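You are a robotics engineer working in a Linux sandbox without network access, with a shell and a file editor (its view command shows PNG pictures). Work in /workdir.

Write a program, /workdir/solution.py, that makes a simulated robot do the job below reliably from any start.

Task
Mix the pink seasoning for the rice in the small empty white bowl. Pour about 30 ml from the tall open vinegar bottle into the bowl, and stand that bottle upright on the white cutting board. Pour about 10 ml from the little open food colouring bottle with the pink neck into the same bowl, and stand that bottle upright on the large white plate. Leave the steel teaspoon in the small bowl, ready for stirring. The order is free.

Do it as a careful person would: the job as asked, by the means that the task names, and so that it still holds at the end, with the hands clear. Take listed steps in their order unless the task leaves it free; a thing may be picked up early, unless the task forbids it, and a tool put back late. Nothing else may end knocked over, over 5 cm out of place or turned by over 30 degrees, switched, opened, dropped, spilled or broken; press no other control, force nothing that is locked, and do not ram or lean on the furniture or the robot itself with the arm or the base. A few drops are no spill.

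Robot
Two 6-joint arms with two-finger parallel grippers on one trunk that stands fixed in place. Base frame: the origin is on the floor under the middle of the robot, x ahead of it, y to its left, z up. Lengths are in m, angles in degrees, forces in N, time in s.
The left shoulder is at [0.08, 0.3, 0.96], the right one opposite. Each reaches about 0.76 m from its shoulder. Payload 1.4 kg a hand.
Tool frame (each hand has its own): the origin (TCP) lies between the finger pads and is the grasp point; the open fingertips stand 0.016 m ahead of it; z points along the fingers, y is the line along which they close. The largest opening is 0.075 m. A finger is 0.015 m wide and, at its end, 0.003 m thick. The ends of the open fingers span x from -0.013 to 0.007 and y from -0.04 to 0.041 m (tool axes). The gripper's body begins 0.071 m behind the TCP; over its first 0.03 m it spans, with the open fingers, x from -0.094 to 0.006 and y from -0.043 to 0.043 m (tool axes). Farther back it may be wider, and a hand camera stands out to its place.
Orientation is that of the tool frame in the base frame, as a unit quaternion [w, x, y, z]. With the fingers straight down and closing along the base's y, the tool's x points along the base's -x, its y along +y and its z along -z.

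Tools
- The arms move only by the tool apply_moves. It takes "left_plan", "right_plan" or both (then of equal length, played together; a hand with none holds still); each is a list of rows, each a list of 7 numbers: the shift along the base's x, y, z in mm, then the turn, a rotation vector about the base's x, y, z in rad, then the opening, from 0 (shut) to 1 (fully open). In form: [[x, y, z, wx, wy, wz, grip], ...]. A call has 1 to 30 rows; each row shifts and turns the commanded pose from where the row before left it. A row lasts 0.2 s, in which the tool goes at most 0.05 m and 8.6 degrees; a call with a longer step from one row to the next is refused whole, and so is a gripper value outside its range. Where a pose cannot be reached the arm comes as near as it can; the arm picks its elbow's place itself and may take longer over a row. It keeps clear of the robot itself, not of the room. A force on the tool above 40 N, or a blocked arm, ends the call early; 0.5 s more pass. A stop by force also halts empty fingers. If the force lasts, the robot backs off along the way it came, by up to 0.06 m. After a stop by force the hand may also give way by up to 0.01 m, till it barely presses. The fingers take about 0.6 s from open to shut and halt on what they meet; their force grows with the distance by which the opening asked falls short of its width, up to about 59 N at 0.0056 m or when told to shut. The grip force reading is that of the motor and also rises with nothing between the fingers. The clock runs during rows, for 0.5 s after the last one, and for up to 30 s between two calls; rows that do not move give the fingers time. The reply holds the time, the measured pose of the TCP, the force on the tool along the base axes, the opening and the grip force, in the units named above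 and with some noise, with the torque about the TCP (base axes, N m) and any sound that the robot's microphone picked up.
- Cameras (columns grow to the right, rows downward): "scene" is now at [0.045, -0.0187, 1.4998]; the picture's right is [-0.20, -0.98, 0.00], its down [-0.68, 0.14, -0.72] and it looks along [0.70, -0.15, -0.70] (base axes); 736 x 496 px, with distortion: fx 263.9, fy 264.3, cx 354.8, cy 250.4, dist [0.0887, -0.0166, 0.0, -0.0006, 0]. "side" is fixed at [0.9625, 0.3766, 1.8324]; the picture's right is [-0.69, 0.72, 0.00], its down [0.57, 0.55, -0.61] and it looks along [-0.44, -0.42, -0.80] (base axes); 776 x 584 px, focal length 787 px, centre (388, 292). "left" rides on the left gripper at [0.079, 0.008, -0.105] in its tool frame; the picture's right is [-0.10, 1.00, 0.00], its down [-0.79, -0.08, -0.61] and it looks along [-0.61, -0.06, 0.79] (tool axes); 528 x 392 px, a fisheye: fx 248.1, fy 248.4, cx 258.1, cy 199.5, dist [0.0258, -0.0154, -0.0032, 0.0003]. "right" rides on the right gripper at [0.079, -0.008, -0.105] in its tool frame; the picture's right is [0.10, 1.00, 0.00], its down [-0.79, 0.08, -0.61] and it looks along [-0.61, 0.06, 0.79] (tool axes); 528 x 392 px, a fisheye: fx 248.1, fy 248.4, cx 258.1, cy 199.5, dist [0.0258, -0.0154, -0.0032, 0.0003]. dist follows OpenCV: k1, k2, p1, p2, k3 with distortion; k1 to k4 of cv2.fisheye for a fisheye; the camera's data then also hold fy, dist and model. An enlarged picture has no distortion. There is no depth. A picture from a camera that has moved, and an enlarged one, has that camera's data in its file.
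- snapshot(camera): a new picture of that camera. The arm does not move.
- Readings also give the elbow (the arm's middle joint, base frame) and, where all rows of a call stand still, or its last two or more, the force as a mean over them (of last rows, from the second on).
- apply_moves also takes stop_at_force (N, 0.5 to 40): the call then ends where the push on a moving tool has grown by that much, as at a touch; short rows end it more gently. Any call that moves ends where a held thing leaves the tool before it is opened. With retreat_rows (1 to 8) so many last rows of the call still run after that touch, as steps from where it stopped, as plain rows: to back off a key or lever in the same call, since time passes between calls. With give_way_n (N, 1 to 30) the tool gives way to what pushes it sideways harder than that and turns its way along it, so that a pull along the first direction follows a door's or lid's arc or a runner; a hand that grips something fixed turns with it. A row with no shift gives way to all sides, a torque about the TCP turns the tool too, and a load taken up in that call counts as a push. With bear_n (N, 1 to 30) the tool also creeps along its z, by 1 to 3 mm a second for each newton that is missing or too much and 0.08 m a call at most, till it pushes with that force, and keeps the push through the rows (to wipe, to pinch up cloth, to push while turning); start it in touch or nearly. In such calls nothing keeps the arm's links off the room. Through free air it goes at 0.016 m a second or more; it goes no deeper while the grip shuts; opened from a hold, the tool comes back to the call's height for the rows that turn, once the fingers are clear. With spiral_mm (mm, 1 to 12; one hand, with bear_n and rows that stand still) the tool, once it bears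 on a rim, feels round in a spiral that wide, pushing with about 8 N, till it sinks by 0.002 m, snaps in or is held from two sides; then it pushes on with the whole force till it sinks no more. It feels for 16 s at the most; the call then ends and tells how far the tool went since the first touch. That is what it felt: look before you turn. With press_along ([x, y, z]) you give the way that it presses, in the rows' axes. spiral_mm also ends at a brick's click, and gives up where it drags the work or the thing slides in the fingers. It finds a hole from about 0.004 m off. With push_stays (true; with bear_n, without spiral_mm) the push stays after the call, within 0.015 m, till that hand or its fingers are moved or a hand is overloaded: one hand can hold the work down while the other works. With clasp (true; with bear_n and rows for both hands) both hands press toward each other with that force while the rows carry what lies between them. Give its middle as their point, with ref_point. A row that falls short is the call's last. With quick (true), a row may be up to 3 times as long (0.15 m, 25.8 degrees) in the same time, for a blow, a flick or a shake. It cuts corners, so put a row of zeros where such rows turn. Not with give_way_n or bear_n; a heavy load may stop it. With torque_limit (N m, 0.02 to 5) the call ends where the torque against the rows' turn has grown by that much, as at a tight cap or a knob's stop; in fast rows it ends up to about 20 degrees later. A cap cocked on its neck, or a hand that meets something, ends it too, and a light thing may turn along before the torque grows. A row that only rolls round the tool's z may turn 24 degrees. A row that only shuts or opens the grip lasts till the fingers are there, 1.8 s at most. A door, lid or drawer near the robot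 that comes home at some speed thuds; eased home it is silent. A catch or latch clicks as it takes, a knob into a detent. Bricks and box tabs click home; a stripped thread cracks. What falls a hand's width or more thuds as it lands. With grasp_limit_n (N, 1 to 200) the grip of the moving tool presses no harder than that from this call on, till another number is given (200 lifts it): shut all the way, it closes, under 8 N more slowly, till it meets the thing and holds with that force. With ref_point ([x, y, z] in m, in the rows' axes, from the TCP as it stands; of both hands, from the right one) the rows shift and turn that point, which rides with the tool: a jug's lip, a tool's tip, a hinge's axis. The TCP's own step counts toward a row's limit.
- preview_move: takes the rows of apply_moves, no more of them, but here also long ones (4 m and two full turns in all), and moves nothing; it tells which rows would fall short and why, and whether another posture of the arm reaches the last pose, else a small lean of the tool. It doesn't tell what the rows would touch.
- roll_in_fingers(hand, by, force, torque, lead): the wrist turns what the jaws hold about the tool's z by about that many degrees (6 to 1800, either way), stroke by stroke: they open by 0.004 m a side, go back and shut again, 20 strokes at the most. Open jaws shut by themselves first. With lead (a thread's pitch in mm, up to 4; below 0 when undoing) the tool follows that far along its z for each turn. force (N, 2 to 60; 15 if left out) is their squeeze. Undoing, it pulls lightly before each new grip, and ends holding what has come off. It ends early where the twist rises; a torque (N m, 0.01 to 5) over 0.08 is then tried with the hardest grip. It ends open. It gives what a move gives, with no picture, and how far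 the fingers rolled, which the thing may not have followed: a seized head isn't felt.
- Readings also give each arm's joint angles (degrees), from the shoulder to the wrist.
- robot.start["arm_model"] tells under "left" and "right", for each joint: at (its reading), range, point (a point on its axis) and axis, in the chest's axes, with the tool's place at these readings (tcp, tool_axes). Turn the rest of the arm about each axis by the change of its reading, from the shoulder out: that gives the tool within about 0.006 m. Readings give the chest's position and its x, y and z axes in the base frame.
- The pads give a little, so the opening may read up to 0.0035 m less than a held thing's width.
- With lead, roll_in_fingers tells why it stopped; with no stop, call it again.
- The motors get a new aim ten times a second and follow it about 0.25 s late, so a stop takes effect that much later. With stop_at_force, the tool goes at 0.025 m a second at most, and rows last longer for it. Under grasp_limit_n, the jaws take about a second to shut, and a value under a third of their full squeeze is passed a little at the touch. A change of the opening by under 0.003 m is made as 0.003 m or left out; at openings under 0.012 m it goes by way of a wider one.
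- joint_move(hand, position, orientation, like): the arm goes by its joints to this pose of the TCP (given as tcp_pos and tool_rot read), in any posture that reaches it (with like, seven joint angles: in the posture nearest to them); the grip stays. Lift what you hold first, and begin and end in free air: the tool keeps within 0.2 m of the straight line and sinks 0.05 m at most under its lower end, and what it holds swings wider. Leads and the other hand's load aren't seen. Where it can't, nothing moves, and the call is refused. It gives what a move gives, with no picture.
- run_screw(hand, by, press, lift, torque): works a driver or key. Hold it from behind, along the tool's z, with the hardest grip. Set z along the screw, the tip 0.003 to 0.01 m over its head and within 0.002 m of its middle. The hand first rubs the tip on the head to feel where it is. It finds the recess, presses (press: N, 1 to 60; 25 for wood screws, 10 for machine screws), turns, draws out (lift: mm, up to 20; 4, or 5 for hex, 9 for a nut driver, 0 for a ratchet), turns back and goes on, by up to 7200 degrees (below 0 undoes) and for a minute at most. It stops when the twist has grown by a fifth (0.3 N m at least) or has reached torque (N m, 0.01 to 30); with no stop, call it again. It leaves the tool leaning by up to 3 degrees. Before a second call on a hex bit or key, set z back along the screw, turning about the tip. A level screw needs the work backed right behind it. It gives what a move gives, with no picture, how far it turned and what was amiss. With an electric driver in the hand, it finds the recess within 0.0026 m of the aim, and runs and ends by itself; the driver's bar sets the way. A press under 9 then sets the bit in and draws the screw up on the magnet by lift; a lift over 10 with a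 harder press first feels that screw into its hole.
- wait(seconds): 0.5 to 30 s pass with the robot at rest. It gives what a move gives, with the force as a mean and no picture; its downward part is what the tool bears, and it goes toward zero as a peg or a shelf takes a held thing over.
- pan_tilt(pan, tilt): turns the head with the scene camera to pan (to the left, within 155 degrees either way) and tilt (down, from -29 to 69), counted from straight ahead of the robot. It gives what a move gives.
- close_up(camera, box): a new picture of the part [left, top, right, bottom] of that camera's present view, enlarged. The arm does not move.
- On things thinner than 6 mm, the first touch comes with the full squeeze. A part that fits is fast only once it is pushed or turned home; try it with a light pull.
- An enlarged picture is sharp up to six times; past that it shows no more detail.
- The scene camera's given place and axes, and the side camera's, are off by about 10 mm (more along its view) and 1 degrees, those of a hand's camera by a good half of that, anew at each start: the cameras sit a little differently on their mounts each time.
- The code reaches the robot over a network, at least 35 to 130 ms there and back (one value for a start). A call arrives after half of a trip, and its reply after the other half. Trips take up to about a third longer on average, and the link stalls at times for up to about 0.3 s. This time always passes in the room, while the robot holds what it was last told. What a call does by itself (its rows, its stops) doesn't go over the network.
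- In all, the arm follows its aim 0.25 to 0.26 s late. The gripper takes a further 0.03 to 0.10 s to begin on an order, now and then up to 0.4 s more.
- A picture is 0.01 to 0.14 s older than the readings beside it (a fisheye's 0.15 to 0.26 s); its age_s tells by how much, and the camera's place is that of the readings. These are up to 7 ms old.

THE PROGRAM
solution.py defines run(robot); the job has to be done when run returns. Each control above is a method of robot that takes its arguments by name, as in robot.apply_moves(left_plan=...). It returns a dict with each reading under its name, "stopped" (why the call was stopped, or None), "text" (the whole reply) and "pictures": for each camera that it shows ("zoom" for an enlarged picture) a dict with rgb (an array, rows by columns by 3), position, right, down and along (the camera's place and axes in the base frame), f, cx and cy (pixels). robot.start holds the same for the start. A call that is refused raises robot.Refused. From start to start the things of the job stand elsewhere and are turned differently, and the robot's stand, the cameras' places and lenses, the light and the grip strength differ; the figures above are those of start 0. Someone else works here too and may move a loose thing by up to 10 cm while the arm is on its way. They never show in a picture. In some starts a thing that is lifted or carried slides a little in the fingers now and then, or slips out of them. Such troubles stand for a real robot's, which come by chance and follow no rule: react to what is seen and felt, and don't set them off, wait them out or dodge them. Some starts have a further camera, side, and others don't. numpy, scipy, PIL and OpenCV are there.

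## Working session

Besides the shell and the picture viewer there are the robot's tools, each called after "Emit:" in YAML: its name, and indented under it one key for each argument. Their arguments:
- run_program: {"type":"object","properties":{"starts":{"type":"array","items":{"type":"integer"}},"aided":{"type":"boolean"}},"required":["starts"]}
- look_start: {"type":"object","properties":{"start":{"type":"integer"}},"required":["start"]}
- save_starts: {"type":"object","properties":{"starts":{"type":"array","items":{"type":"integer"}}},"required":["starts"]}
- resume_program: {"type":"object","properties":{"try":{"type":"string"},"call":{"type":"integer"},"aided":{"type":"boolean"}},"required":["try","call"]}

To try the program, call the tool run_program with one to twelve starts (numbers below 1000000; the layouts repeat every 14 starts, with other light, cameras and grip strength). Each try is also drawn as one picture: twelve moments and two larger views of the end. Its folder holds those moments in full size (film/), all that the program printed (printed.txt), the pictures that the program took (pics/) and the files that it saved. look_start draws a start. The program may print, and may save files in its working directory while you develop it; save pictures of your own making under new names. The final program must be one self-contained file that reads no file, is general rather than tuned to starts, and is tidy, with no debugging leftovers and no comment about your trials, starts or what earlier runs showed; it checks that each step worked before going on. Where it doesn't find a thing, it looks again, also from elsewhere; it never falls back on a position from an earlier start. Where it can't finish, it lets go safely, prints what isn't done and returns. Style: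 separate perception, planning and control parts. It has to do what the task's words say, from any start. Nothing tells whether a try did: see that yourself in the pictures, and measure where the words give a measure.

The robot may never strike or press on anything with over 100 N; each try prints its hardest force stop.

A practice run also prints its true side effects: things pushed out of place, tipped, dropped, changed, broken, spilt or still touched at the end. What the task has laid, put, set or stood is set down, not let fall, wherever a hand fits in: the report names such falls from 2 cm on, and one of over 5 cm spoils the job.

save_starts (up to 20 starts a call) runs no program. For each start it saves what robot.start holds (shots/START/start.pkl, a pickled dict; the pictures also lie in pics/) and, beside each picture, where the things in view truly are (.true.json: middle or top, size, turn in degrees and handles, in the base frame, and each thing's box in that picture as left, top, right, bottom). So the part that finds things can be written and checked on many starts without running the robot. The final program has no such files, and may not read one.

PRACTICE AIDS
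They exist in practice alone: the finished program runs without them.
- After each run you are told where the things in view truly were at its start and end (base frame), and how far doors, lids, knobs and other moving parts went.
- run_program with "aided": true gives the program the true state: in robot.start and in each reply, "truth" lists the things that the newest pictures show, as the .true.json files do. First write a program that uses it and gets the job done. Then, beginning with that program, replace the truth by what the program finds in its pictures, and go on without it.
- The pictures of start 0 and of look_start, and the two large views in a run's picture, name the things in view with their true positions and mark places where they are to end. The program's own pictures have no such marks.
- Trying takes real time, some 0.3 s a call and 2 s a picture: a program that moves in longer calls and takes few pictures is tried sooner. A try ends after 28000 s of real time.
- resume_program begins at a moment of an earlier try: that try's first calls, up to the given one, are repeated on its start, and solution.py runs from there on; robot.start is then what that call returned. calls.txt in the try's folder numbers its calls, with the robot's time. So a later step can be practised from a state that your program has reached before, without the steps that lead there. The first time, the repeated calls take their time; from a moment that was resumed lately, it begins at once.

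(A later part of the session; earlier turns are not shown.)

```bash
cd /workdir/dev; cat parts/00_head.py; sed -n 150,432p parts/30_planning.py
```

```text
"""Mix the pink rice seasoning: dose two bottles into the bowl, put them away, add the spoon.

Parts: the things, geometry, perception, planning, control and the job itself.
Lengths are in m, angles in degrees, volumes in ml. Poses are 4x4 matrices, and most functions
take whole stacks of them.
"""
from dataclasses import dataclass, replace
from typing import Callable

import cv2
import numpy as np
from numpy.linalg import inv, norm
from scipy.ndimage import gaussian_filter1d, map_coordinates
from scipy.spatial.transform import Rotation


class Setback(Exception):
    """A step did not work; the job looks again and repeats it."""


class GiveUp(Exception):
    """A step cannot be finished."""


# ======================================================================================
# The things
# ======================================================================================

COUNTER = 0.900
BOARD_SIZE, BOARD_TOP = np.array([0.264, 0.380]), 0.011
PLATE_RADIUS, PLATE_RIM, PLATE_FLAT, PLATE_TOP = 0.100, 0.019, 0.058, 0.006
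BOWL_RADIUS, BOWL_RIM, BOWL_FLOOR = 0.0583, 0.059, 0.008
BOWL_INSIDE = np.array([(0.0, 0.0074), (0.016, 0.0075), (0.024, 0.0092), (0.0293, 0.0118), (0.034, 0.0146),
                        (0.0375, 0.0173), (0.040, 0.0197), (0.0431, 0.0236), (0.0453, 0.0277),
                        (0.0486, 0.0345), (0.0520, 0.0470)])  # radius and height
BOWL_BENDS = ((0.0539, 0.0385, (0.28, 0.5)), (0.0422, 0.016, (0.56, 1.3)))  # outside: radius, height, slopes
BOWL_SCALE = np.array([(0.0, 0), (0.017, 0.8), (0.0206, 2.6), (0.0222, 5), (0.0258, 6.9), (0.0268, 8),
                       (0.0276, 10.7), (0.029, 14.7), (0.034, 29), (0.0371, 39.3), (0.0385, 44.4),
                       (0.041, 53.5), (0.0456, 95), (0.052, 200)])  # radius of the pool's dark part, and ml
SPOON_LENGTH = 0.140


@dataclass(frozen=True)
class Bottle:
    name: str
    radius: float
    height: float
    mouth: float          # radius of the lip
    ring: tuple           # radius and height of the coloured neck ring
    stripes: tuple        # heights of the label's two stripes
    absorbs: int          # the colour channel in which ring and stripes are dark
    weight: float         # N
    squeeze: float        # N
    grips: tuple          # TCP beyond the axis, TCP above the foot, pitch of the tool, cost
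    dose: float
    portion: float        # the most that one short pour is to give
    runs_on: float        # the part of a pour's yield that comes again at the same tilt
    per_degree: float     # what each further degree adds to it
    goal: str


COLOURING = Bottle(
    "colouring", radius=0.0153, height=0.086, mouth=0.009, ring=(0.0105, 0.0672), stripes=(0.0168, 0.0417),
    absorbs=1, weight=0.8, squeeze=40, dose=10.0, portion=4.2, runs_on=0.0, per_degree=2.0, goal="plate",
    grips=((-0.003, 0.046, 33, 0), (-0.003, 0.044, 38, 0), (-0.004, 0.051, 29, 0.3), (-0.004, 0.057, 30, 1)))
VINEGAR = Bottle(
    "vinegar", radius=0.029, height=0.198, mouth=0.013, ring=(0.0142, 0.1815), stripes=(0.0326, 0.100),
    absorbs=2, weight=4.5, squeeze=200, dose=30.0, portion=8.0, runs_on=0.57, per_degree=6.2, goal="board",
    grips=((0.005, 0.094, 16, 0), (0.005, 0.089, 23, 0), (0.001, 0.105, 8, 0.8)))

BOTTLES = {bottle.name: bottle for bottle in (COLOURING, VINEGAR)}
CAPS = {"pink cap": COLOURING, "yellow cap": VINEGAR}

# What a thing takes up, as upright rings in its own frame: x, height, ring radius, thickness.
BULK = {
    "vinegar": [(0, z, 0, t) for z, t in ((0.015, 0.032), (0.04, 0.031), (0.065, 0.031),
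                                          (0.09, 0.031), (0.115, 0.030), (0.14, 0.024),
                                          (0.165, 0.018), (0.186, 0.018))],
    "colouring": [(0, z, 0, t) for z, t in ((0.009, 0.018), (0.03, 0.018), (0.05, 0.017),
                                            (0.068, 0.013), (0.079, 0.011))],
    "bowl": [(0, z, r, 0.005) for r, z in ((0.056, 0.057), (0.054, 0.047), (0.051, 0.036),
                                           (0.047, 0.025), (0.040, 0.015), (0.030, 0.007))],
    "plate": [(0, 0.015, 0.096, 0.005), (0, 0.010, 0.084, 0.006), (0, 0.005, 0.071, 0.006)],
    "spoon": [(0.012, 0.002, 0, 0.012), (0.031, 0.002, 0, 0.013)]
             + [(x, 0.007, 0, 0.007) for x in (0.055, 0.075, 0.095, 0.115, 0.133)],
    "yellow cap": [(0, 0.008, 0.008, 0.010)],
    "pink cap": [(0, 0.008, 0.004, 0.010)],
}


        joints, room = joints_for(self.hand, tools)
        room_as_read = joints_for(self.hand, self.as_read(tools))[1].min(-1)
        cost = self.tightness(room.min(-1), 7, least=2)
        cost[...] = (cost + 3 * np.exp(-np.maximum(room_as_read, -20) / 7)) / 2
        able = np.isfinite(cost)
        if able.any():
            centres, radii = self.arm_balls(joints[able], opening)
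            gap = self.gap_to_things(centres, radii)
            if load:
                gap = np.minimum(gap, self.gap_to_things(*self.load_balls(load, tools[able])))
            solid = radii > (0.0085 if low_tips else 0)
            under = self.gap_to_counter(centres[..., solid, :], radii[solid])
            cost[able] += (self.tightness(gap.min(-1), 0.012, least=0.002)
                           + self.tightness(under.min(-1), 0.006))
        return cost

    # ---- bottles ----

    def stands(self, load, spots):
        """Poses (spot, heading) in which the hand takes or leaves a bottle, and their costs."""
        stands = shift(*np.transpose(spots))[:, None] @ turn(Z, HEADINGS)
        free = self.without(load.name)
        way_in = stand_off(stands[..., None, :, :], np.array([0, 0.03, 0.06, 0.095, STATIONS[0]]))
        way_up = shift(z=HOVER) @ stands[..., None, :, :]
        cost = free.cost(load.tool_for(np.concatenate([way_in, way_up], -3)), load.opening)
        aslant = (HEADINGS - heading(spots - SHOULDER[self.hand])[:, None] + 180) % 360 - 180
        return stands, cost + 0.3 * (aslant / 60) ** 2

    def pick(self, load):
        stands, cost = self.stands(load, place(self.things[load.name])[None])
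        cost, index = cheapest(cost)
        return cost + load.cost, stands[index]

    def goal_spots(self, bottle):
        """Spots on the bottle's board or plate, and what each costs for being off the middle."""
        if bottle.goal == "board":
            x, y = grid(np.arange(-0.09, 0.091, 0.01), np.arange(-0.14, 0.141, 0.02))
            to_edge, top = (BOARD_SIZE / 2 - np.abs(np.c_[x, y])).min(-1), BOARD_TOP
        else:
            x, y = grid(*[np.arange(-0.032, 0.033, 0.008)] * 2)
            to_edge, top = PLATE_FLAT - np.hypot(x, y), PLATE_TOP
        spots = carry(self.things[bottle.goal], np.stack([x, y, top + 0 * x], -1))
        cost = 3 * self.tightness(to_edge - bottle.radius, 0.012, least=0.01) + (np.hypot(x, y) / 0.12) ** 2
        return spots[np.isfinite(cost)], cost[np.isfinite(cost)]

    def put(self, bottle, load):
        spots, edge = self.goal_spots(bottle)
        stands, cost = self.stands(load, spots)
        crowd = self.without(bottle.name, bottle.goal).gap_to_things(spots[:, None], bottle.radius)
        cost, index = cheapest(cost + (edge + self.tightness(crowd, 0.012, least=0.015))[:, None])
        return cost, stands[index]

    def put_for(self, other, bottle, load):
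        """A free spot on the counter from which the other planner's hand can take the bottle up."""
        x, y = grid(np.arange(0.43, 0.65, 0.03), np.arange(-0.2, 0.3, 0.03))
        spots = np.stack([x, y, COUNTER + 0 * x], -1)
        gap = self.without(bottle.name).gap_to_things(spots[:, None] + [0, 0, 0.01], bottle.radius)
        free = (gap > 0.025) & ~on_board(self.things["board"], spots, -bottle.radius - 0.02)
        for name, radius in (("plate", PLATE_RADIUS), ("bowl", BOWL_RADIUS)):
            free &= apart(shift(x, y), self.things[name]) > radius + bottle.radius + 0.025
        if not free.any():
            return np.inf, None
        stands, cost = self.stands(load, spots[free])
        onward = other.stands(bottle_loads(bottle)[0], spots[free])[1].min(-1)
        cost, index = cheapest(cost + onward[:, None])
        return cost, stands[index]

    def pour_cost(self, pour, load):
        angles = np.array([POUR_REST, 65, POUR_READY, 80, 88, POUR_END])
        cost = self.without(load.name).cost(load.tool_for(pour.pose(angles)), load.width, load)
        return cost + 40 * np.ravel(pour.above - POUR_HEIGHTS[0])

    def pour(self, bottle, load):
        """A pour that keeps the hand off the bowl and the stream, and the pool in sight."""
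        toward, twist, above, nearer = grid(HEADINGS, np.arange(-70, 71, 10), POUR_HEIGHTS, (0, 0.015))
        dx, dy, _ = circle(nearer, 0, heading(SHOULDER[self.hand] - place(self.things["bowl"]))).T
        choices = toward, twist, above, dx, dy
        pours = Pour(bottle, self.things["bowl"], *(values[:, None] for values in choices))
        cost = self.pour_cost(pours, load)
        able = np.flatnonzero(np.isfinite(cost))
        cost[able] += self.tightness(self.gap_to_stream(bottle, load, twist[able]), 0.004, least=0.006)
        cost[able] += self.pool_hidden(load.tool_for(pours.pose(POUR_REST)[able, 0]), load) ** 2
        cost += 50 * nearer + (twist / 70) ** 4
        cost, index = cheapest(cost)
        pour = Pour(bottle, self.things["bowl"], *(values[index] for values in choices))
        return cost, replace(pour, aside=self.drawn_back(pour, load))

    def adapted(self, pour, load):
        """The same pour from the height that suits a changed hold. None if it no longer fits."""
        cost, index = cheapest(self.cost_with_view(replace(pour, above=POUR_HEIGHTS[:, None]), load))
        return replace(pour, above=POUR_HEIGHTS[index]) if np.isfinite(cost) else None

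    @staticmethod
    def gap_to_stream(bottle, load, twist):
        """How far beside the stream the edge of the lower finger passes the bottle's mouth."""
        edge = carry(inv(load.hold), FINGER_EDGE)
        beyond_axis = np.interp(bottle.height, edge[:, 2], edge[:, 0])
        angle = np.radians(np.abs(twist))
        return bottle.radius * np.cos(angle) - beyond_axis * np.sin(angle)

    def drawn_back(self, pour, load):
        """How far the bottle draws back between pours, to leave the pool in full view."""
        asides = np.array(grid(*[np.arange(-0.06, 0.061, 0.015)] * 2, (0, 0.02, 0.04)))
        cost = self.cost_with_view(replace(pour, aside=asides[..., None]), load) + 200 * (asides ** 2).sum(0)
        return asides[:, np.argmin(cost)]

    def cost_with_view(self, pours, load):
        return self.pour_cost(pours, load) + 6 * self.pool_hidden(load.tool_for(pours.pose(POUR_REST)[:, 0]), load)

    def pool_hidden(self, tools, load):
        """The part of the pool's edge that arm and bottle hide from the scene camera."""
        arm = self.arm_balls(joints_for(self.hand, tools)[0], load.width)
        held = self.load_balls(load, tools)
        centres, radii = np.concatenate([arm[0], held[0]], -2), np.concatenate([arm[1], held[1]])
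        bowl = place(self.things["bowl"])
        sights = bowl + circle(0.038, 0.017, heading(bowl - self.eye) + np.arange(-110, 111, 10)) - self.eye
        offsets = centres - self.eye
        along = offsets @ (sights / norm(sights, axis=-1, keepdims=True)).T
        aside = (offsets ** 2).sum(-1, keepdims=True) - along ** 2
        return (aside < (radii[:, None] + 0.004) ** 2).any(-2).mean(-1)

    # ---- spoon ----

    def lay(self, load):
        """The spoon's pose in the bowl: scoop on the floor, handle just over the rim."""
        toward, slope, roll = grid(HEADINGS, (41, 46, 52, 58), np.arange(-45, 46, 15))
        poses = (shift(*place(self.things["bowl"])) @ turn(Z, toward) @ shift(-0.014, 0, BOWL_FLOOR + 0.004)
                 @ turn(Y, -slope) @ turn(X, roll) @ shift(z=-0.008))
        tools = load.tool_for(shift(z=np.array([0, 0.03, SPOON_HOVER])) @ poses[:, None])
        cost = self.without("spoon").cost(tools, 0.02) + (slope - 40) * 0.04 + (roll / 40) ** 2
        cost, index = cheapest(cost)
        return cost, poses[index]

    def take_spoon(self):
        """A grip on the handle, fingertips on the counter, with which the spoon can be laid."""
        options = []
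        for along, toward, pitch in zip(*grid((0.072, 0.095, 0.112), (0, 180), np.arange(46, 111, 8))):
            lean = np.arange(-30, 31, 6)
            grips = (shift(along) @ turn(X, lean) @ turn(Z, toward) @ turn(Y, pitch) @ LEVEL_TOOL
                     @ shift(z=-0.016))
            tools = shift(z=np.array([0, 0.03, SPOON_HOVER])) @ (self.things["spoon"] @ grips)[:, None]
            for opening, narrow in ((0.036, 0), (0.024, 1.5)):
                cost, index = cheapest(self.without("spoon").cost(tools, opening, low_tips=True) + (lean / 12) ** 2)
                cost += narrow + ((pitch - 80) / 50) ** 2 + ((along - 0.095) / 0.018) ** 2
                options.append((cost, Load("spoon", inv(grips[index]), 0.008, opening)))
        best = np.inf, None
        for cost, load in sorted(options, key=lambda option: option[0]):
            if cost < best[0]:
                best = min(best, (cost + self.lay(load)[0], load), key=lambda option: option[0])
        return best

    def spoon_lookouts(self, load, camera):
        """Poses near the grip, in the spoon's frame, from which the hand's camera sees the whole spoon.

        The shiny handle may look like the counter from one of them, and stand out from the next.
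        """
        along, up = np.arange(-0.06, 0.061, 0.01), np.array([[0.085], [0.11], [SPOON_HOVER], [0.135]])
        poses = load.tool_for(shift(along, 0, up))
        ends = carry(inv(poses), place(shift(np.array([-0.02, SPOON_LENGTH + 0.02]))))
        cut_off = ~camera.shows(camera.pixels(ends)).all(-1)
        cost = self.without("spoon").cost((self.things["spoon"] @ poses)[:, :, None], load.opening, low_tips=True)
        cost += 6 * cut_off + 300 * along ** 2
        return [poses[k, cost[k].argmin()] for k in range(len(up)) if np.isfinite(cost[k].min())]

    def lookouts(self):
        """Poses from which the hand's camera looks down on the counter, the easiest first."""
        x, y = grid((0.46, 0.58), np.arange(-0.3, 0.31, 0.15))
        toward, pitch, height = grid(HEADINGS, (75, 90), (0.12, 0.17))
        tools = (shift(x, y, COUNTER)[:, None] @ turn(Z, toward) @ shift(0.03, 0, height)
                 @ turn(Y, pitch) @ LEVEL_TOOL)
        cost = self.cost(tools[:, :, None], OPENING)
        return [tools[k, cost[k].argmin()] for k in np.argsort(cost.min(1)) if cost[k].min() < 2]

    # ---- travel ----

    def route(self, start, goal, opening, load=None):
        """Joint angles from start to goal, by way of poses above, nearer the shoulder or beside them."""
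        for asides in (((0,), (0,)), ((0,), (-0.1, 0.1)), ((-0.1, 0.1), (0,)), ((-0.1, 0.1), (-0.1, 0.1))):
            cost, corners = self.best_route((start, goal), asides, opening, load)
            if np.isfinite(cost):
                return corners
        raise Setback(f"no free way for the {self.hand} arm")

    def best_route(self, poses, asides, opening, load):
        ends, vias = [], []
        for end, aside in zip(poses, asides):
            back, aside, up = grid((0, 0.08, 0.16), aside, (0, 0.04, 0.08, 0.13, 0.19))
            detours = carry(turn(Z, heading(place(end) - SHOULDER[self.hand])), place(shift(-back, aside, up)))
            joints, room = joints_for(self.hand, np.concatenate([[end], shift(*detours.T) @ end]))
            ends.append(joints[0])
            vias.append(joints[room > min(room[0], 3) - 1e-6])
        first, second = grid(range(len(vias[0])), range(len(vias[1])))
        corners = np.stack(np.broadcast_arrays(ends[0], vias[0][first], vias[1][second], ends[1]), 1)
        legs = [corners[:, [k]] + (corners[:, [k + 1]] - corners[:, [k]]) * np.linspace(0, 1, count)[:, None]
                for k, count in enumerate((6, 24, 6))]
        joints = np.concatenate(legs, 1)
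        free = self.without(load.name) if load else self
        centres, radii = free.arm_balls(joints, opening)
        tools = links(self.hand, joints)[2]
        gap = np.minimum(free.gap_to_things(centres, radii), free.gap_to_counter(centres, radii))
        cost = np.abs(np.diff(corners, axis=1)).max(-1).sum(-1) / 100
        if load:
            held = self.load_balls(load, tools)
            gap = np.minimum(gap, np.minimum(free.gap_to_things(*held), free.gap_to_counter(*held)))
            cost += np.maximum(tilt(tools @ load.hold).max(-1) - POUR_REST - 5, 0) * 0.3 * (load.name in BOTTLES)
        least = min(gap[0, 0], gap[0, -1], 0.008) - 0.004
        cost += 3 * self.tightness(gap.min(-1), 0.015, least) + 6 * np.exp(-np.maximum(gap, 0) / 0.02).mean(-1)
        cost, index = cheapest(cost)
        return cost, corners[index]


@dataclass
class Errand:
    """One grip on a bottle: which hand takes it, how, and whether that hand is to pour."""
    cost: float
    hand: str
    load: Load
    stand: np.ndarray
    pours: bool


def plan_errand(planners, bottle, to_pour):
    """The next grip on a bottle. Where one hand cannot do all, it passes the bottle on."""
    options = []
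    for hand, planner in planners.items():
        for load in bottle_loads(bottle):
            rest = min(planner.put(bottle, load)[0], 2 * EXTRA_CARRY if to_pour else np.inf)
            rest += planner.pour(bottle, load)[0] if to_pour else 0
            options.append((hand, load, *planner.pick(load), rest))
    errands = []
    for hand, load, cost, stand, rest in options:
        passed_on = 2 * EXTRA_CARRY + min(option[-1] for option in options if option[0] != hand)
        errands.append(Errand(cost + min(rest, passed_on), hand, load, stand, to_pour and rest <= passed_on))
    return min(errands, key=lambda errand: errand.cost)


class Dosing:
    """Keeps count of what a bottle has given, and chooses the tilt of each short pour."""

    def __init__(self, bottle):
        self.bottle, self.before, self.poured = bottle, None, 0.0
        self.was_on_target = False
        self.closed = False  # once it is, what the bowl gains is not from this bottle
        self.angles = dict.fromkeys(HANDS, POUR_FIRST)  # the hands do not feel a tilt alike

    @property
    def on_target(self):
        return self.poured > 0.91 * self.bottle.dose

    @property
    def near_enough(self):
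        """Too little is missing to take the bottle up again. A full dose stands unless clearly disproved."""
        return self.poured > (0.76 if self.was_on_target else 0.87) * self.bottle.dose

    @property
    def too_much(self):
        return self.poured > 1.25 * self.bottle.dose

    def note(self, volume):
        """Takes in the bowl's content, and gives how much it has gained."""
        self.before = volume if self.before is None else self.before
        gain, self.poured = volume - self.before - self.poured, volume - self.before
        self.was_on_target |= self.on_target
        return max(gain, 0)

    def portion_of(self, missing):
        """Equal portions leave no small rest, which would hang at the lip."""
        return missing / max(np.ceil(missing / self.bottle.portion), 1)

    def advance(self, hand, gain):
        """Sets the next tilt from what the last pour has yielded.

        What has failed to run may all come at once, so the tilt then grows by less.
        """
        bottle, missing = self.bottle, self.bottle.dose - self.poured
        if gain > 0.45 * self.portion_of(missing + gain):
            self.angles[hand] += (self.portion_of(missing) - bottle.runs_on * gain) / bottle.per_degree
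        else:
            self.angles[hand] += max(0.3 * missing / bottle.per_degree, POUR_CREEP)

    def back_off(self, hand, degrees):
        """The tilt is no longer sure by this much."""
        self.angles[hand] = max(self.angles[hand] - degrees, POUR_FIRST)
```

```bash
cd /workdir/dev; cat parts/50_job.py
```

```text
# ======================================================================================
# The job
# ======================================================================================

MOST_TRIES, MOST_POURS = 12, 30
LEAST_POOL = 5.0


class Job:
    def __init__(self, robot):
        self.link = Link(robot)
        self.arms = {hand: Arm(self.link, hand) for hand in HANDS}
        self.cameras = {}
        self.scene = Scene(self.link)
        self.dosings = {name: Dosing(bottle) for name, bottle in BOTTLES.items()}
        self.finished = set()
        self.spoon_missed = 0  # how often a hand has not seen the spoon where the scene camera did

    def run(self):
        if self.persist(self.get_ready):
            self.persist(self.serve, COLOURING)
        if self.content() > LEAST_POOL:  # the clear vinegar and the spoon show only in a coloured pool
            self.persist(self.serve, VINEGAR)
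            if not self.holder():
                self.persist(self.add_spoon)
            for bottle in (COLOURING, VINEGAR):
                if bottle.name in self.finished and not self.scene.on_goal(bottle):
                    self.finished.remove(bottle.name)
                    self.persist(self.serve, bottle)
        self.report()

    def persist(self, step, *arguments):
        """Repeats a step until it finds its work done. Tells whether it did."""
        for _ in range(MOST_TRIES):
            try:
                if step(*arguments):
                    return True
            except Setback as setback:
                print(f"Trying again: {setback}")
            except Exception as reason:  # whatever ends the step, nothing is left hanging in a hand
                print(f"Cannot go on: {reason!r}")
                break
        print(f"Giving up on the step {step.__name__}")
        self.let_go_of_everything()
        return False

    def content(self):
        return sum(dosing.poured for dosing in self.dosings.values())

    def report(self):
        def tell(done, what):
            print(f"{'Done' if done else 'NOT done'}: {what}")

        for name, bottle in BOTTLES.items():
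            dosing = self.dosings[name]
            right = dosing.near_enough and not dosing.too_much
            tell(right, f"{dosing.poured:.1f} of {bottle.dose:.0f} ml {name} poured")
            tell(name in self.finished, f"{name} bottle on the {bottle.goal}")
        tell("spoon" in self.finished, "spoon in the bowl")

    # ---- getting about and looking ----

    def planner(self, arm):
        return Planner(arm.hand, arm.as_read, self.scene.for_hand(arm.hand), place(self.scene.wide.pose))

    def holder(self):
        return next((arm for arm in self.arms.values() if arm.load), None)

    def other(self, arm):
        return next(other for other in self.arms.values() if other is not arm)

    def go(self, arm, goal):
        corners = self.planner(arm).route(arm.aim, goal, max(arm.width(), 0.01), arm.load)
        arm.travel(corners, STEADY if arm.load else BRISK)

    def park(self):
        for arm in self.arms.values():
            if norm(place(arm.aim) - place(park_pose(arm.hand))) > 0.05:
                self.go(arm, park_pose(arm.hand))

    def get_ready(self):
        """Takes the hands out of the view, and calibrates their cameras on the fingertips."""
        for hand, arm in self.arms.items():
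            arm.move(shift(z=max(COUNTER + 0.115 - arm.aim[2, 3], 0)) @ arm.aim, BRISK)
            arm.travel(joints_for(hand, np.array([arm.aim, park_pose(hand)]))[0], BRISK)
        for hand, arm in self.arms.items():
            camera = self.cameras[hand] = HandCamera(self.link, arm)
            for aside in (0, 15, -15):
                arm.move(park_pose(hand) @ turn(X, aside))
                views, widths = [], []
                for width in (OPENING, 0.03):
                    arm.set_fingers(width)
                    self.link.wait(0.5)
                    views.append(camera.look_at_fingertips())
                    widths.append(arm.width())
                if camera.calibrate(views, widths):
                    break
        self.scene.turn_head(*HEAD_POSES[0])
        return True

    def survey(self, *needed):
        """Parks the arms and finds the things anew; the needed ones from elsewhere too, if it must."""
        self.park()
        held = self.holder().load.name if self.holder() else None
        names = [name for name in CLEAR if name != held]
        needed = [name for name in names if name in ("board", "plate", "bowl", *needed)]
        unseen = self.scene.update(self.scene.overview(), names)
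        missing = [name for name in needed if name in unseen]
        if missing:
            for head in (*HEAD_POSES[1:], HEAD_POSES[0]):
                self.scene.turn_head(*head)
                missing = missing and self.scene.update(self.scene.overview(), missing)
        if missing and not held and "board" in self.scene.things:
            missing = self.search_by_hand(missing)
        if missing:
            raise Setback(f"not found: {', '.join(missing)}")

    def search_by_hand(self, missing):
        for hand, arm in self.arms.items():
            for lookout in self.planner(arm).lookouts():
                if missing:
                    self.go(arm, lookout)
                    view = self.cameras[hand].room_view()[0]
                    view.pose = inv(self.scene.offset(hand)) @ view.pose
                    missing = self.scene.update(view, missing, area_round(lookout, 0.13))
            self.park()
        return missing

    # ---- bottles ----

    def serve(self, bottle):
        """Takes a bottle through one grip: pours its dose if that is still due, and stands it down."""
        self.survey(*BOTTLES)
        dosing, arm = self.dosings[bottle.name], self.holder()
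        if arm and arm.load.name != bottle.name:
            self.put(arm)
            return False
        if not dosing.closed:
            self.scene.bowl_in_full_view()
            dosing.note(self.measure_pool(dosing))
        pours = not dosing.near_enough
        if not (arm or pours) and self.scene.on_goal(bottle):
            dosing.closed = True
            self.finished.add(bottle.name)
            return True
        if not arm:
            planners = {hand: self.planner(arm) for hand, arm in self.arms.items()}
            errand = plan_errand(planners, bottle, pours)
            if not np.isfinite(errand.cost):
                return self.clear_away(VINEGAR if bottle is COLOURING else COLOURING, planners)
            arm = self.pick(errand)
            if pours and not errand.pours:
                self.put(arm, taker=self.other(arm))
                return False
        if pours:
            self.dose(arm, bottle, dosing)
        self.put(arm, taker=None if dosing.near_enough else arm)
        return False

    def clear_away(self, bottle, planners):
        """Stands a bottle that is in the way on its goal."""
        errand = plan_errand(planners, bottle, to_pour=False)
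        if not np.isfinite(errand.cost) or self.scene.on_goal(bottle):
            raise Setback("no grip can be reached")
        self.put(self.pick(errand))
        return False

    def pick(self, errand):
        """Comes in on a bottle, correcting the aim by the hand's camera, and lifts it."""
        arm, load, stand = self.arms[errand.hand], errand.load, errand.stand
        bottle = BOTTLES[load.name]
        arm.set_fingers(load.opening, grasp_limit_n=200)
        self.go(arm, load.tool_for(stand_off(stand, STATIONS[0])))
        try:
            for distance in STATIONS:
                arm.move(load.tool_for(stand_off(stand, distance)), STEADY if distance else GENTLE)
                arm.settle()
                stand = self.sight(arm, bottle, stand, first=distance == STATIONS[0])
            arm.move(load.tool_for(stand), GENTLE)
            load.hold = centred(inv(arm.pose()) @ stand, bottle)
            arm.set_fingers(0, grasp_limit_n=bottle.squeeze)
            self.link.wait(0.5)
            if abs(arm.width() - load.width) > 0.006:
                raise Setback(f"the fingers have missed the {bottle.name} bottle")
            arm.load = load
            arm.lift(bottle.weight, HOVER)
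            self.check_hold(arm)
            if not load.secure:
                raise Setback(f"the {bottle.name} bottle has slid in the fingers")
        except Setback:
            if arm.holds():
                self.check_hold(arm)
                self.set_down(arm, stand)
            else:
                self.let_go(arm, load, stand)
            raise
        return arm

    def sight(self, arm, bottle, stand, first):
        """Where a standing bottle is for this hand. It also shows how the hand is truly turned."""
        seen = self.cameras[arm.hand].bottle(bottle, inv(arm.pose()) @ stand, False, 0.045 if first else 0.02)
        if not first and apart(arm.pose() @ seen @ shift(z=bottle.stripes[1]), stand) > 0.011:
            raise Setback(f"the {bottle.name} bottle is not where it was just seen")
        arm.learn(place(seen), stand[2, 3], seen[:3, 2])
        found = shift(*place(arm.pose() @ seen)) @ turn(Z, heading(stand[:3, 0]))
        self.scene.agree(arm.hand, bottle.name, found)
        return found

    def check_hold(self, arm):
        """Looks at how a bottle sits in the fingers. Tells whether it has slipped, and goes by the new hold."""
        load, bottle = arm.load, BOTTLES[arm.load.name]
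        if not arm.holds():
            raise Setback(f"the {load.name} bottle has slipped out of the fingers")
        try:
            hold = centred(self.cameras[arm.hand].bottle(bottle, load.hold, held=True), bottle)
        except Setback:
            load.secure = False
            return False
        slid, turned = slip_between(load.hold, hold)
        load.secure = load.secure and is_secure(hold, bottle)
        if slid < 0.003 and turned < 1.2:
            return False
        load.hold = hold
        return True

    def dose(self, arm, bottle, dosing):
        """Pours in short goes and measures the pool after each. Ends early if it needs a new grip."""
        load, planner, pour = arm.load, self.planner(arm), None
        for _ in range(MOST_POURS):
            if dosing.on_target or not load.secure:
                return
            if dosing.angles[arm.hand] > POUR_END + 5:
                raise GiveUp(f"no more {bottle.name} comes out")
            if pour:
                self.tip(arm, pour, dosing.angles[arm.hand])
                dosing.advance(arm.hand, dosing.note(self.measure_pool(dosing)))
            else:
                cost, pour = planner.pour(bottle, load)
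                if not np.isfinite(cost):
                    return
                self.scene.check_unmoved("bowl")
                self.go(arm, load.tool_for(pour.pose(POUR_REST)))
                dosing.note(self.measure_pool(dosing))
                self.tip(arm, pour, POUR_READY)
                dosing.back_off(arm.hand, 3.5)
            if self.check_hold(arm):
                dosing.back_off(arm.hand, 0.7)
                pour = planner.adapted(pour, load)

    @staticmethod
    def tip(arm, pour, angle):
        """Tips the bottle over the bowl to the angle for a moment, and back to rest."""
        def sweep(start, end, pace):
            return paced(lambda t: arm.load.tool_for(pour.pose(start + (end - start) * t)), pace)

        try:
            arm.follow(np.concatenate([sweep(POUR_REST, angle - 5, (0.08, 14)), sweep(angle - 5, angle, (0.03, 5))]))
            arm.trim()
        finally:
            arm.follow(sweep(min(tilt(arm.aim @ arm.load.hold), angle), POUR_REST, (0.10, 20)))

    def measure_pool(self, dosing):
        """The bowl's content. After a change or a doubtful look, it lets the liquid settle and looks again."""
        known = (dosing.before or 0) + dosing.poured
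        for look in range(4):
            volume = self.scene.pool()
            if volume is not None and (abs(volume - known) < 1 or look and volume > 0.7 * known - 6):
                return volume
            self.link.wait(1.5)
        raise Setback("the pool in the bowl is not in clear view")

    def put(self, arm, taker=None):
        """Stands the bottle on its goal, or on the counter for an arm to take it up again."""
        load, planner = arm.load, self.planner(arm)
        bottle = BOTTLES[load.name]
        for next_arm in (taker, None if taker else self.other(arm)):
            cost, stand = (planner.put_for(self.planner(next_arm), bottle, load) if next_arm
                           else planner.put(bottle, load))
            if np.isfinite(cost):
                break
        else:
            raise Setback(f"no place for the {bottle.name} bottle can be reached")
        self.go(arm, load.tool_for(shift(z=HOVER) @ stand))
        arm.settle()
        if not next_arm:
            self.scene.check_unmoved(bottle.goal)
        if self.check_hold(arm):
            return self.put(arm, taker)
        self.set_down(arm, stand)

    def set_down(self, arm, stand):
        """Lowers the bottle until it stands, and lets go only if it is upright."""
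        load = arm.load
        for _ in range(3):
            if not arm.lower_to_touch(load.tool_for(stand)):
                raise Setback(f"the {load.name} bottle meets no ground")
            arm.unload()
            self.check_hold(arm)
            if tilt(arm.pose() @ load.hold) < 6:
                break
            arm.move(load.tool_for(shift(z=0.01) @ stand), GENTLE, weight=BOTTLES[load.name].weight)
            arm.settle()
        self.scene.things[load.name] = inv(self.scene.offset(arm.hand)) @ stand
        self.let_go(arm, load, stand)

    @staticmethod
    def let_go(arm, load, stand):
        """Opens the fingers and draws the hand back from a standing bottle."""
        arm.load = None
        arm.set_fingers(load.opening, grasp_limit_n=200)
        away = place(stand_off(stand, STATIONS[0])) - place(stand)
        still_to_go = 1 - min(apart(arm.aim, load.tool_for(stand)) / norm(away[:2]), 1)
        arm.move(shift(*away * still_to_go) @ arm.aim, weight=0.0)

    # ---- spoon ----

    def add_spoon(self):
        arm = self.holder()
        self.survey()
        if not (arm and arm.holds()):
            if self.scene.spoon_in_bowl(self.content()):
                self.finished.add("spoon")
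                return True
            self.survey("spoon")
            if self.spoon_missed > 1:
                self.search_by_hand(["spoon"])
            arm = self.take_spoon()
        self.lay_spoon(arm)
        return False

    def take_spoon(self):
        options = [(*self.planner(arm).take_spoon(), arm) for arm in self.arms.values()]
        cost, load, arm = min(options, key=lambda option: option[0])
        if not np.isfinite(cost):
            raise Setback("no grip on the spoon can be reached")
        planner = self.planner(arm)
        spoon, lookouts = planner.things["spoon"], planner.spoon_lookouts(load, self.cameras[arm.hand].wide)
        arm.set_fingers(load.opening, grasp_limit_n=200)
        self.go(arm, spoon @ lookouts[0])
        try:
            for _ in range(2):  # the first touch tells the counter's height, which sharpens the second look
                spoon = self.sight_spoon(arm, spoon, lookouts)
                arm.move(shift(z=0.03) @ load.tool_for(spoon))
                arm.settle()
                if not arm.lower_to_touch(load.tool_for(spoon)):
                    raise Setback("the fingertips meet no counter")
                tips = place(shift(-0.003, np.array([-0.5, 0.5]) * arm.width(), 0.016))
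                lowest = tips[carry(arm.pose(), tips)[:, 2].argmin()]
                if abs(carry(arm.pose(), lowest[None])[0, 2] - COUNTER) > 0.03:
                    raise Setback("the fingertips have met something else than the counter")
                arm.learn(lowest, COUNTER)
            arm.set_fingers(0)
            self.link.wait(0.5)
            load.hold, arm.load = inv(arm.pose()) @ spoon, load
        finally:
            arm.move(shift(z=SPOON_HOVER) @ load.tool_for(spoon), GENTLE)
        if not arm.holds():
            raise Setback("the fingers have missed the spoon")
        return arm

    def sight_spoon(self, arm, expected, lookouts):
        for lookout in lookouts:
            arm.move(expected @ lookout)
            arm.settle()
            spoon = self.cameras[arm.hand].spoon(expected)
            if spoon is not None:
                self.scene.scoop = spoon
                if apart(spoon, expected) > apart(end_for_end(spoon), expected):
                    raise Setback("the spoon lies the other way round")
                self.scene.agree(arm.hand, "spoon", spoon)
                return spoon
        self.spoon_missed += 1
        raise Setback("the spoon is not where it was")

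    def lay_spoon(self, arm):
        cost, pose = self.planner(arm).lay(arm.load)
        if not np.isfinite(cost):
            raise Setback("the bowl cannot be reached with the spoon")
        self.bring_spoon(arm, pose)
        self.scene.check_unmoved("bowl")
        self.release_spoon(arm, pose)

    def bring_spoon(self, arm, pose):
        self.go(arm, shift(z=SPOON_HOVER) @ arm.load.tool_for(pose))
        arm.settle()

    def release_spoon(self, arm, pose):
        if not arm.holds():
            raise Setback("the spoon has slipped out of the fingers")
        arm.move(shift(z=0.02) @ arm.load.tool_for(pose))
        arm.settle()
        arm.move(shift(z=-0.002) @ arm.load.tool_for(pose), GENTLE)
        arm.load = None
        self.scene.things["spoon"] = inv(self.scene.offset(arm.hand)) @ pose
        arm.set_fingers(0.024)
        arm.move(shift(z=SPOON_HOVER) @ arm.aim, GENTLE)

    # ---- when a step cannot be finished ----

    def let_go_of_everything(self):
        """Puts what is held back on the counter, and takes the hands away."""
        for _ in range(3):
            try:
                arm = self.holder()
                if arm and arm.holds():
                    self.put_back(arm)
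                return self.park()
            except Exception as trouble:
                print(f"While letting go: {trouble!r}")

    def put_back(self, arm):
        if arm.load.name in BOTTLES:
            self.put(arm, taker=arm)
        else:
            pose = self.planner(arm).things["spoon"]
            self.bring_spoon(arm, pose)
            self.release_spoon(arm, pose)


def run(robot):
    Job(robot).run()
```

```bash
cd /workdir/dev; sed -n 1,350p parts/20_perception.py
```

```text
# ======================================================================================
# Perception
# ======================================================================================

class View:
    """A picture with its camera: lens data, and the camera's pose (x right, y down, z ahead)."""

    def __init__(self, picture, pose=None):
        self.picture = picture
        self.rgb = np.asarray(picture["rgb"], np.float32)
        self.focal = np.array([picture["f"], picture.get("fy", picture["f"])], float)
        self.centre = np.array([picture["cx"], picture["cy"]], float)
        self.pose = self.given_pose(picture) if pose is None else pose

    @staticmethod
    def given_pose(picture):
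        pose = shift(*picture["position"])
        axes = np.array([picture["right"], picture["down"], picture["along"]], float)
        pose[:3, :3] = Rotation.from_matrix(axes.T).as_matrix()
        return pose

    def pixels(self, points):
        local = (points - place(self.pose)) @ self.pose[:3, :3]
        aside, ahead = local[..., :2], local[..., 2:]
        k = self.picture.get("dist")
        if self.picture.get("model") == "fisheye":
            out = np.maximum(norm(aside, axis=-1, keepdims=True), 1e-9)
            angle = np.arctan2(out, ahead)
            flat = aside / out * angle * np.polyval([*k[::-1], 1], angle ** 2)
        else:
            flat = aside / np.maximum(ahead, 1e-3)
            if k is not None:
                flat = flat * np.polyval([k[4], k[1], k[0], 1], (flat ** 2).sum(-1, keepdims=True))
        return flat * self.focal + self.centre

    def shows(self, pixels):
        return ((pixels > 1) & (pixels < np.subtract(self.rgb.shape[1::-1], 2))).all(-1)

    def sample(self, image, points):
        """The values of an image of this view at the given points of the room."""
        pixels = self.pixels(points)
        return map_coordinates(image, (pixels[..., 1], pixels[..., 0]), order=1, mode="nearest")

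    def box_round(self, points):
        """The box round these points, cut to the picture."""
        pixels = self.pixels(points).reshape(-1, 2)
        size = np.array(self.rgb.shape[1::-1])
        low = np.clip(pixels.min(0), 0, size - 24)
        return [int(value) for value in (*low, *np.clip(pixels.max(0), low + 24, size))]


def joined(views, focal=900.0):
    """One picture from enlarged parts of the same camera's view."""
    corners = np.array([(np.array([(0, 0), view.rgb.shape[1::-1]]) - view.centre) / view.focal for view in views])
    low, high = corners[:, 0].min(0) * focal, corners[:, 1].max(0) * focal
    size = tuple(int(value) for value in high - low)
    total = np.zeros((*size[::-1], 4), np.float32)
    for view in views:
        scale = focal / view.focal
        matrix = np.c_[np.diag(scale), -low - view.centre * scale]
        inside = np.pad(np.ones(np.subtract(view.rgb.shape[:2], 2), np.float32), 1)
        weight = cv2.distanceTransform(inside.astype(np.uint8), cv2.DIST_L1, 3)[..., None]
        total += cv2.warpAffine(np.concatenate([view.rgb * weight, weight], -1), matrix, size)
    rgb = total[..., :3] / np.maximum(total[..., 3:], 1e-3)
    return View({"rgb": rgb, "f": focal, "cx": -low[0], "cy": -low[1]}, views[0].pose)


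# ---- general tools: find a shape roughly in a plan view, then fit its lines exactly ----

def brightness(view):
    return np.log(view.rgb.mean(-1) + 10)


def tint(view, absorbed):
    """How much darker one colour channel is than both others: green for pink, blue for yellow."""
    others = np.delete(view.rgb, absorbed, -1).min(-1)
    return np.log((others + 30) / (view.rgb[..., absorbed] + 30))


def best_of(matches):
    return max(matches, key=lambda match: match[0])


def blurred(image, cells):
    return cv2.GaussianBlur(image, (0, 0), cells)


class PlanView:
    """What a camera sees on one level, laid out as a map of a part of the counter."""

    def __init__(self, view, z, area, margin, cell):
        self.cell = cell
        x, y = (np.arange(low - margin, high + margin, cell) for low, high in area.T)
        self.points = np.stack(np.broadcast_arrays(x[:, None], y, z), -1)
        self.searched = ((self.points[..., :2] >= area[0]) & (self.points[..., :2] <= area[1])).all(-1)
        self.pixels = view.pixels(self.points).astype(np.float32)
        self.inside = view.shows(self.pixels)

    def of(self, image):
        return cv2.remap(image, self.pixels, None, cv2.INTER_LINEAR, borderMode=cv2.BORDER_REPLICATE)

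    def best_match(self, evidence, parts, turns=(0,)):
        """The score and pose at which the weakest part of a shape fits best.

        A part is two sets of points: where there should be evidence, and where there should not.
        """
        half = int(max(norm(points, axis=1).max() for part in parts for points in part) / self.cell) + 2
        evidence = evidence.astype(np.float32)
        best = -np.inf, None
        for angle in turns:
            score = np.where(self.searched, np.inf, -1)
            for part in parts:
                kernel = np.zeros((2 * half + 1,) * 2, np.float32)
                for points, sign in zip(part, (1, -1)):
                    cells = np.rint(carry(turn(Z, angle), points)[:, :2] / self.cell).astype(int) + half
                    np.add.at(kernel, tuple(cells.T), sign / len(points))
                score = np.minimum(score, cv2.filter2D(evidence, -1, kernel, borderType=cv2.BORDER_CONSTANT))
            index = np.unravel_index(score.argmax(), score.shape)
            if score[index] > best[0]:
                best = score[index], shift(*self.points[index][:2], COUNTER) @ turn(Z, angle)
        return best


@dataclass
class Lines:
    """Lines on a thing, in its frame: points and their directions.

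    With a width they are stripes brighter than both sides; without, edges brighter on the left.
    """
    points: np.ndarray
    directions: np.ndarray
    width: float = 0.0
    contrast: float = 0.02

    @staticmethod
    def arcs(radius, z, degrees, *look):
        return Lines(circle(radius, z, degrees), circle(1, 0, degrees + 90), *look)


def trace(view, images, lines, pose, reach):
    """Looks across each point of the lines: where the line truly is, its normal, and if it was found.

    At each point the image counts in which the line is clearest.
    """
    points = carry(pose, lines.points)
    pixels = view.pixels(points)
    along = view.pixels(points + 1e-4 * lines.directions @ pose[:3, :3].T) - pixels
    scale = norm(view.pixels(points + 1e-4 * view.pose[:3, 1]) - pixels, axis=-1, keepdims=True) / 1e-4
    normals = along[:, ::-1] * [-1, 1] / norm(along, axis=-1, keepdims=True) * scale
    step = 0.0002
    side = max(int(lines.width / step), 4)
    offsets = np.arange(-int(reach / step) - side, int(reach / step) + side + 1) * step
    across = pixels[:, None] + normals[:, None] * offsets[:, None]
    values = [map_coordinates(image, (across[..., 1], across[..., 0]), order=1, mode="nearest") for image in images]
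    values = gaussian_filter1d(values, side / 3)
    before, middle, after = values[..., :-2 * side], values[..., side:-side], values[..., 2 * side:]
    response = (middle - np.maximum(before, after) if lines.width else before - after).max(0)
    offsets = offsets[side:-side]
    best = (response * (1 - 0.4 * (offsets / reach) ** 2)).argmax(1)
    near = np.abs(offsets - offsets[best, None]) < side * step
    peak = np.maximum(response - 0.6 * response[np.arange(len(best)), best, None], 0) * near + 1e-12
    offset = (peak * offsets).sum(1) / peak.sum(1)
    found = (response[np.arange(len(best)), best] > lines.contrast) & view.shows(pixels)
    return pixels + normals * offset[:, None], normals / scale ** 2, found


def nudged(pose, change):
    """The pose shifted (m) and turned (degrees) in its own frame."""
    return pose @ stepped(np.eye(4), change[:3], np.radians(change[3:]))


def robust_fit(misses, values, noise, outlier):
    """Values that make the misses small. Each value is expected within about 1 of zero."""
    unit = np.eye(len(values))
    for _ in range(6):
        miss = misses(values)
        slopes = np.array([(misses(values + 1e-4 * step) - miss) / 1e-4 for step in unit])
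        weighted = slopes / (1 + (miss / outlier) ** 2) ** 2 / noise ** 2
        values = values - np.linalg.solve(weighted @ slopes.T + unit, weighted @ miss + values)
    return values


def fit_lines(view, images, lines_at, start, spread, reaches, expected=None):
    """Fits a thing's pose to its lines. Gives the pose and, line by line, which points were seen.

    The spread tells how far each of the six freedoms may plausibly lie from the expected pose.
    """
    expected = start if expected is None else expected
    move, spin = step_between(np.eye(4), inv(expected) @ start)
    spread = np.asarray(spread, float)
    change = np.r_[move, np.degrees(spin)] / np.maximum(spread, 1e-9) * (spread > 0)
    for reach in reaches:
        pose = nudged(expected, change * spread)
        traces = [(lines.points, *trace(view, images, lines, pose, reach)) for lines in lines_at(pose)]
        points, targets, normals, found = (np.concatenate(column) for column in zip(*traces))

        def misses(values):
            pixels = view.pixels(carry(nudged(expected, values * spread), points))
            return ((pixels - targets) * normals).sum(-1) * found

        change = robust_fit(misses, change, 0.0004, reach / 2)
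    seen = found & (np.abs(misses(change)) < reaches[-1] / 2)
    return nudged(expected, change * spread), np.split(seen, np.cumsum([len(part[0]) for part in traces])[:-1])


# ---- the things, as the scene camera sees them ----

WORK_AREA = np.array([(0.30, -0.55), (0.80, 0.55)])
FARTHER = {"board": 0.1, "vinegar": 0.12}  # how far behind that area a thing may seem to be
ROUND = np.arange(0, 360, 10)


def area_round(pose, reach):
    return place(pose)[:2] + np.array([[-reach], [reach]])


def middle_of(name, pose):
    return pose @ shift(SPOON_LENGTH / 2) if name == "spoon" else pose


def end_for_end(spoon):
    return spoon @ shift(SPOON_LENGTH) @ turn(Z, 180)


def rim_lines(radius, z):
    return Lines.arcs(radius, z, np.arange(0, 360, 4.0))


def board_lines():
    x, y = BOARD_SIZE / 2
    part = np.linspace(-0.85, 0.85, 24)
    sides = [(turn(Z, angle), out, long) for angle, out, long in ((0, x, y), (90, y, x), (180, x, y), (270, y, x))]
    points = [carry(side, place(shift(out, part * long, BOARD_TOP))) for side, out, long in sides]
    return Lines(np.concatenate(points), np.repeat([side[:3, 1] for side, _, _ in sides], len(part), 0))


OUTLINES = {"bowl": rim_lines(BOWL_RADIUS, BOWL_RIM), "plate": rim_lines(PLATE_RADIUS, PLATE_RIM),
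            "board": board_lines()}


def outline(name, eye, pose):
    """The edge of the board, plate or bowl; of the bowl also its body, as far as it stands out below the rim."""
    eye, lines = carry(inv(pose), eye[None])[0], [OUTLINES[name]]
    for radius, z, slopes in BOWL_BENDS if name == "bowl" else ():
        limits = np.arccos(np.clip((radius + np.multiply(slopes, eye[2] - z)) / norm(eye[:2]), -1, 1))
        arc = np.degrees(np.linspace(*limits, 8))
        lines.append(Lines.arcs(radius, z, heading(eye) + np.r_[arc, -arc]))
    return lines


def whiteness(view, name):
    """Images that set a white thing off from its ground; the bowl is a little blue as well."""
    light, blue = brightness(view), np.log((view.rgb[..., 2] + 10) / (view.rgb[..., 0] + 10))
    return [light, light + 2 * blue] if name == "bowl" else [light]


def fit_outline(view, name, pose, spread, reaches):
    """How much of an outline is seen close to a pose, and where exactly."""
    pose, seen = fit_lines(view, whiteness(view, name), lambda pose: outline(name, place(view.pose), pose),
                           pose, spread, reaches)
    return np.concatenate(seen).mean(), pose


def on_counter(view, name, pose):
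    """The pose on the counter that lies on the same line of sight."""
    height = OUTLINES[name].points[0, 2]
    eye, sight = place(view.pose), place(pose @ shift(z=height)) - place(view.pose)
    middle = eye + sight * (COUNTER + height - eye[2]) / sight[2]
    return shift(*middle[:2], COUNTER) @ turn(Z, heading(pose[:3, 0]))


def find_outline(view, name, area):
    """The board, plate or bowl, by its outline. The camera's distance is not taken for exact."""
    lines, lights = OUTLINES[name], whiteness(view, name)
    size, height = norm(lines.points[0, :2]), lines.points[0, 2]
    fits = []
    for nearer in (-0.018, 0.0, 0.018, 0.036):
        plan = PlanView(view, COUNTER + height + nearer, area, size + 0.05, 0.001 + size / 45)
        inward = np.cross([0, 0, 1], lines.directions) * 1.5 * plan.cell
        for light in lights:
            relief = blurred(plan.of(light), 0.8) - blurred(plan.of(light), 3)
            pose = plan.best_match(np.tanh(relief / 0.025), [(lines.points + inward, lines.points - inward)],
                                   np.arange(-90, 90, 2.5) if name == "board" else (0,))[1]
            fits.append(fit_outline(view, name, shift(z=nearer) @ pose, (0.03, 0.03, 0.02, 0, 0, 10),
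                                    (4 * plan.cell, 0.006, 0.004 if name == "bowl" else 0.006)))
    seen, pose = best_of(fits)
    return seen, on_counter(view, name, pose)


def find_ring(view, bottle, area, foot):
    """An upright bottle with its foot at the given height, by its neck ring."""
    radius, height = bottle.ring
    plan = PlanView(view, foot + height, area, 0.03, 0.001)
    colour = blurred(plan.of(tint(view, bottle.absorbs)), 0.8)
    thin = cv2.morphologyEx(colour, cv2.MORPH_TOPHAT, np.ones((9, 9), np.uint8))
    beside = np.r_[circle(radius - 0.006, 0, ROUND), circle(radius + 0.006, 0, ROUND)]
    score, pose = plan.best_match(np.tanh(thin / 0.2), [(circle(radius, 0, ROUND), beside)])
    return score, shift(z=foot - COUNTER) @ pose


def find_cap(view, bottle, area, hidden):
    plan = PlanView(view, COUNTER + 0.012, area, 0.035, 0.002)
    colour = np.tanh(np.maximum(plan.of(tint(view, bottle.absorbs)), 0) / 0.4) * (plan.of(hidden) == 0)
    top = np.r_[circle(0.4 * bottle.mouth, 0, ROUND), circle(bottle.mouth, 0, ROUND)]
    return plan.best_match(colour, [(top, circle(bottle.mouth + 0.016, 0, ROUND))])


def spoon_parts():
    """Both flanks of the scoop, the handle and its end, about the middle of the spoon."""
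    x, y = grid(np.arange(-0.016, SPOON_LENGTH + 0.018, 0.001), np.arange(-0.03, 0.0301, 0.001))
    scoop = (np.hypot((x - 0.022) / 0.022, y / 0.0145) - 1) * 0.0145
    handle = np.hypot(x - np.clip(x, 0.04, SPOON_LENGTH - 0.003), y) - 0.003
    clear = (np.minimum(scoop, handle) > 0.006) & (np.minimum(scoop, handle) < 0.014)
    parts = [((scoop < 0) & (side * y > 0.005), clear & (x < 0.065)) for side in (1, -1)]
    parts += [((handle < 0) & (x > 0.05), clear & (x > 0.05)),
              ((handle < 0) & (x > 0.11), clear & (x > SPOON_LENGTH))]
    points = place(shift(x - SPOON_LENGTH / 2, y))
    return [(points[on], points[off]) for on, off in parts]


def covered(view, things):
    """Where in the picture these things are."""
    mask = np.zeros(view.rgb.shape[:2], np.uint8)
    for name in things:
        points = (OUTLINES[name].points * 1.05 if name == "board" else
                  np.concatenate([circle(r + thickness + 0.002, z, ROUND) for _, z, r, thickness in BULK[name]]))
        pixels = np.clip(view.pixels(carry(things[name], points)), -4000, 4000)
        cv2.fillConvexPoly(mask, cv2.convexHull(pixels.astype(np.int32)), 1)
    return mask


def find_spoon(view, area, hidden, turns=range(0, 360, 6)):
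    """The spoon on the counter, by its glints and dark reflections on the even grey ground."""
    plan = PlanView(view, COUNTER + 0.006, area, SPOON_LENGTH / 2 + 0.02, 0.0015)
    light = plan.of(blurred(brightness(view), 0.5))
    glitter = np.sqrt(blurred((blurred(light, 0.5) - blurred(light, 1.6)) ** 2, 1))
    ground = np.log(cv2.medianBlur(plan.of(view.rgb).astype(np.uint8), 31) + 10.0)
    ground -= np.median(ground[plan.searched & plan.inside], 0)
    bare = (np.ptp(ground, axis=-1) < 0.1) & (ground.mean(-1) > -0.6) & (plan.of(hidden) == 0) & plan.inside
    glitter /= np.clip(5 * np.median(glitter[plan.searched]), 0.015, 0.04)
    score, pose = plan.best_match(np.where(bare, np.tanh(glitter), 0.35), spoon_parts(), turns)
    return score, pose @ shift(-SPOON_LENGTH / 2)


def refit_outline(view, name, pose, free=False):
    """Follows an outline from a known pose. If free, distance and tilt are fitted too,
    which takes out the camera's own error."""
    spread = (0.02, 0.02, 0.02, 0.7, 0.7, 0) if free else (0.005, 0.005, 0.001, 0, 0, 1)
    return fit_outline(view, name, pose, spread, (0.006, 0.003, 0.0015 if name == "bowl" else 0.003))
```

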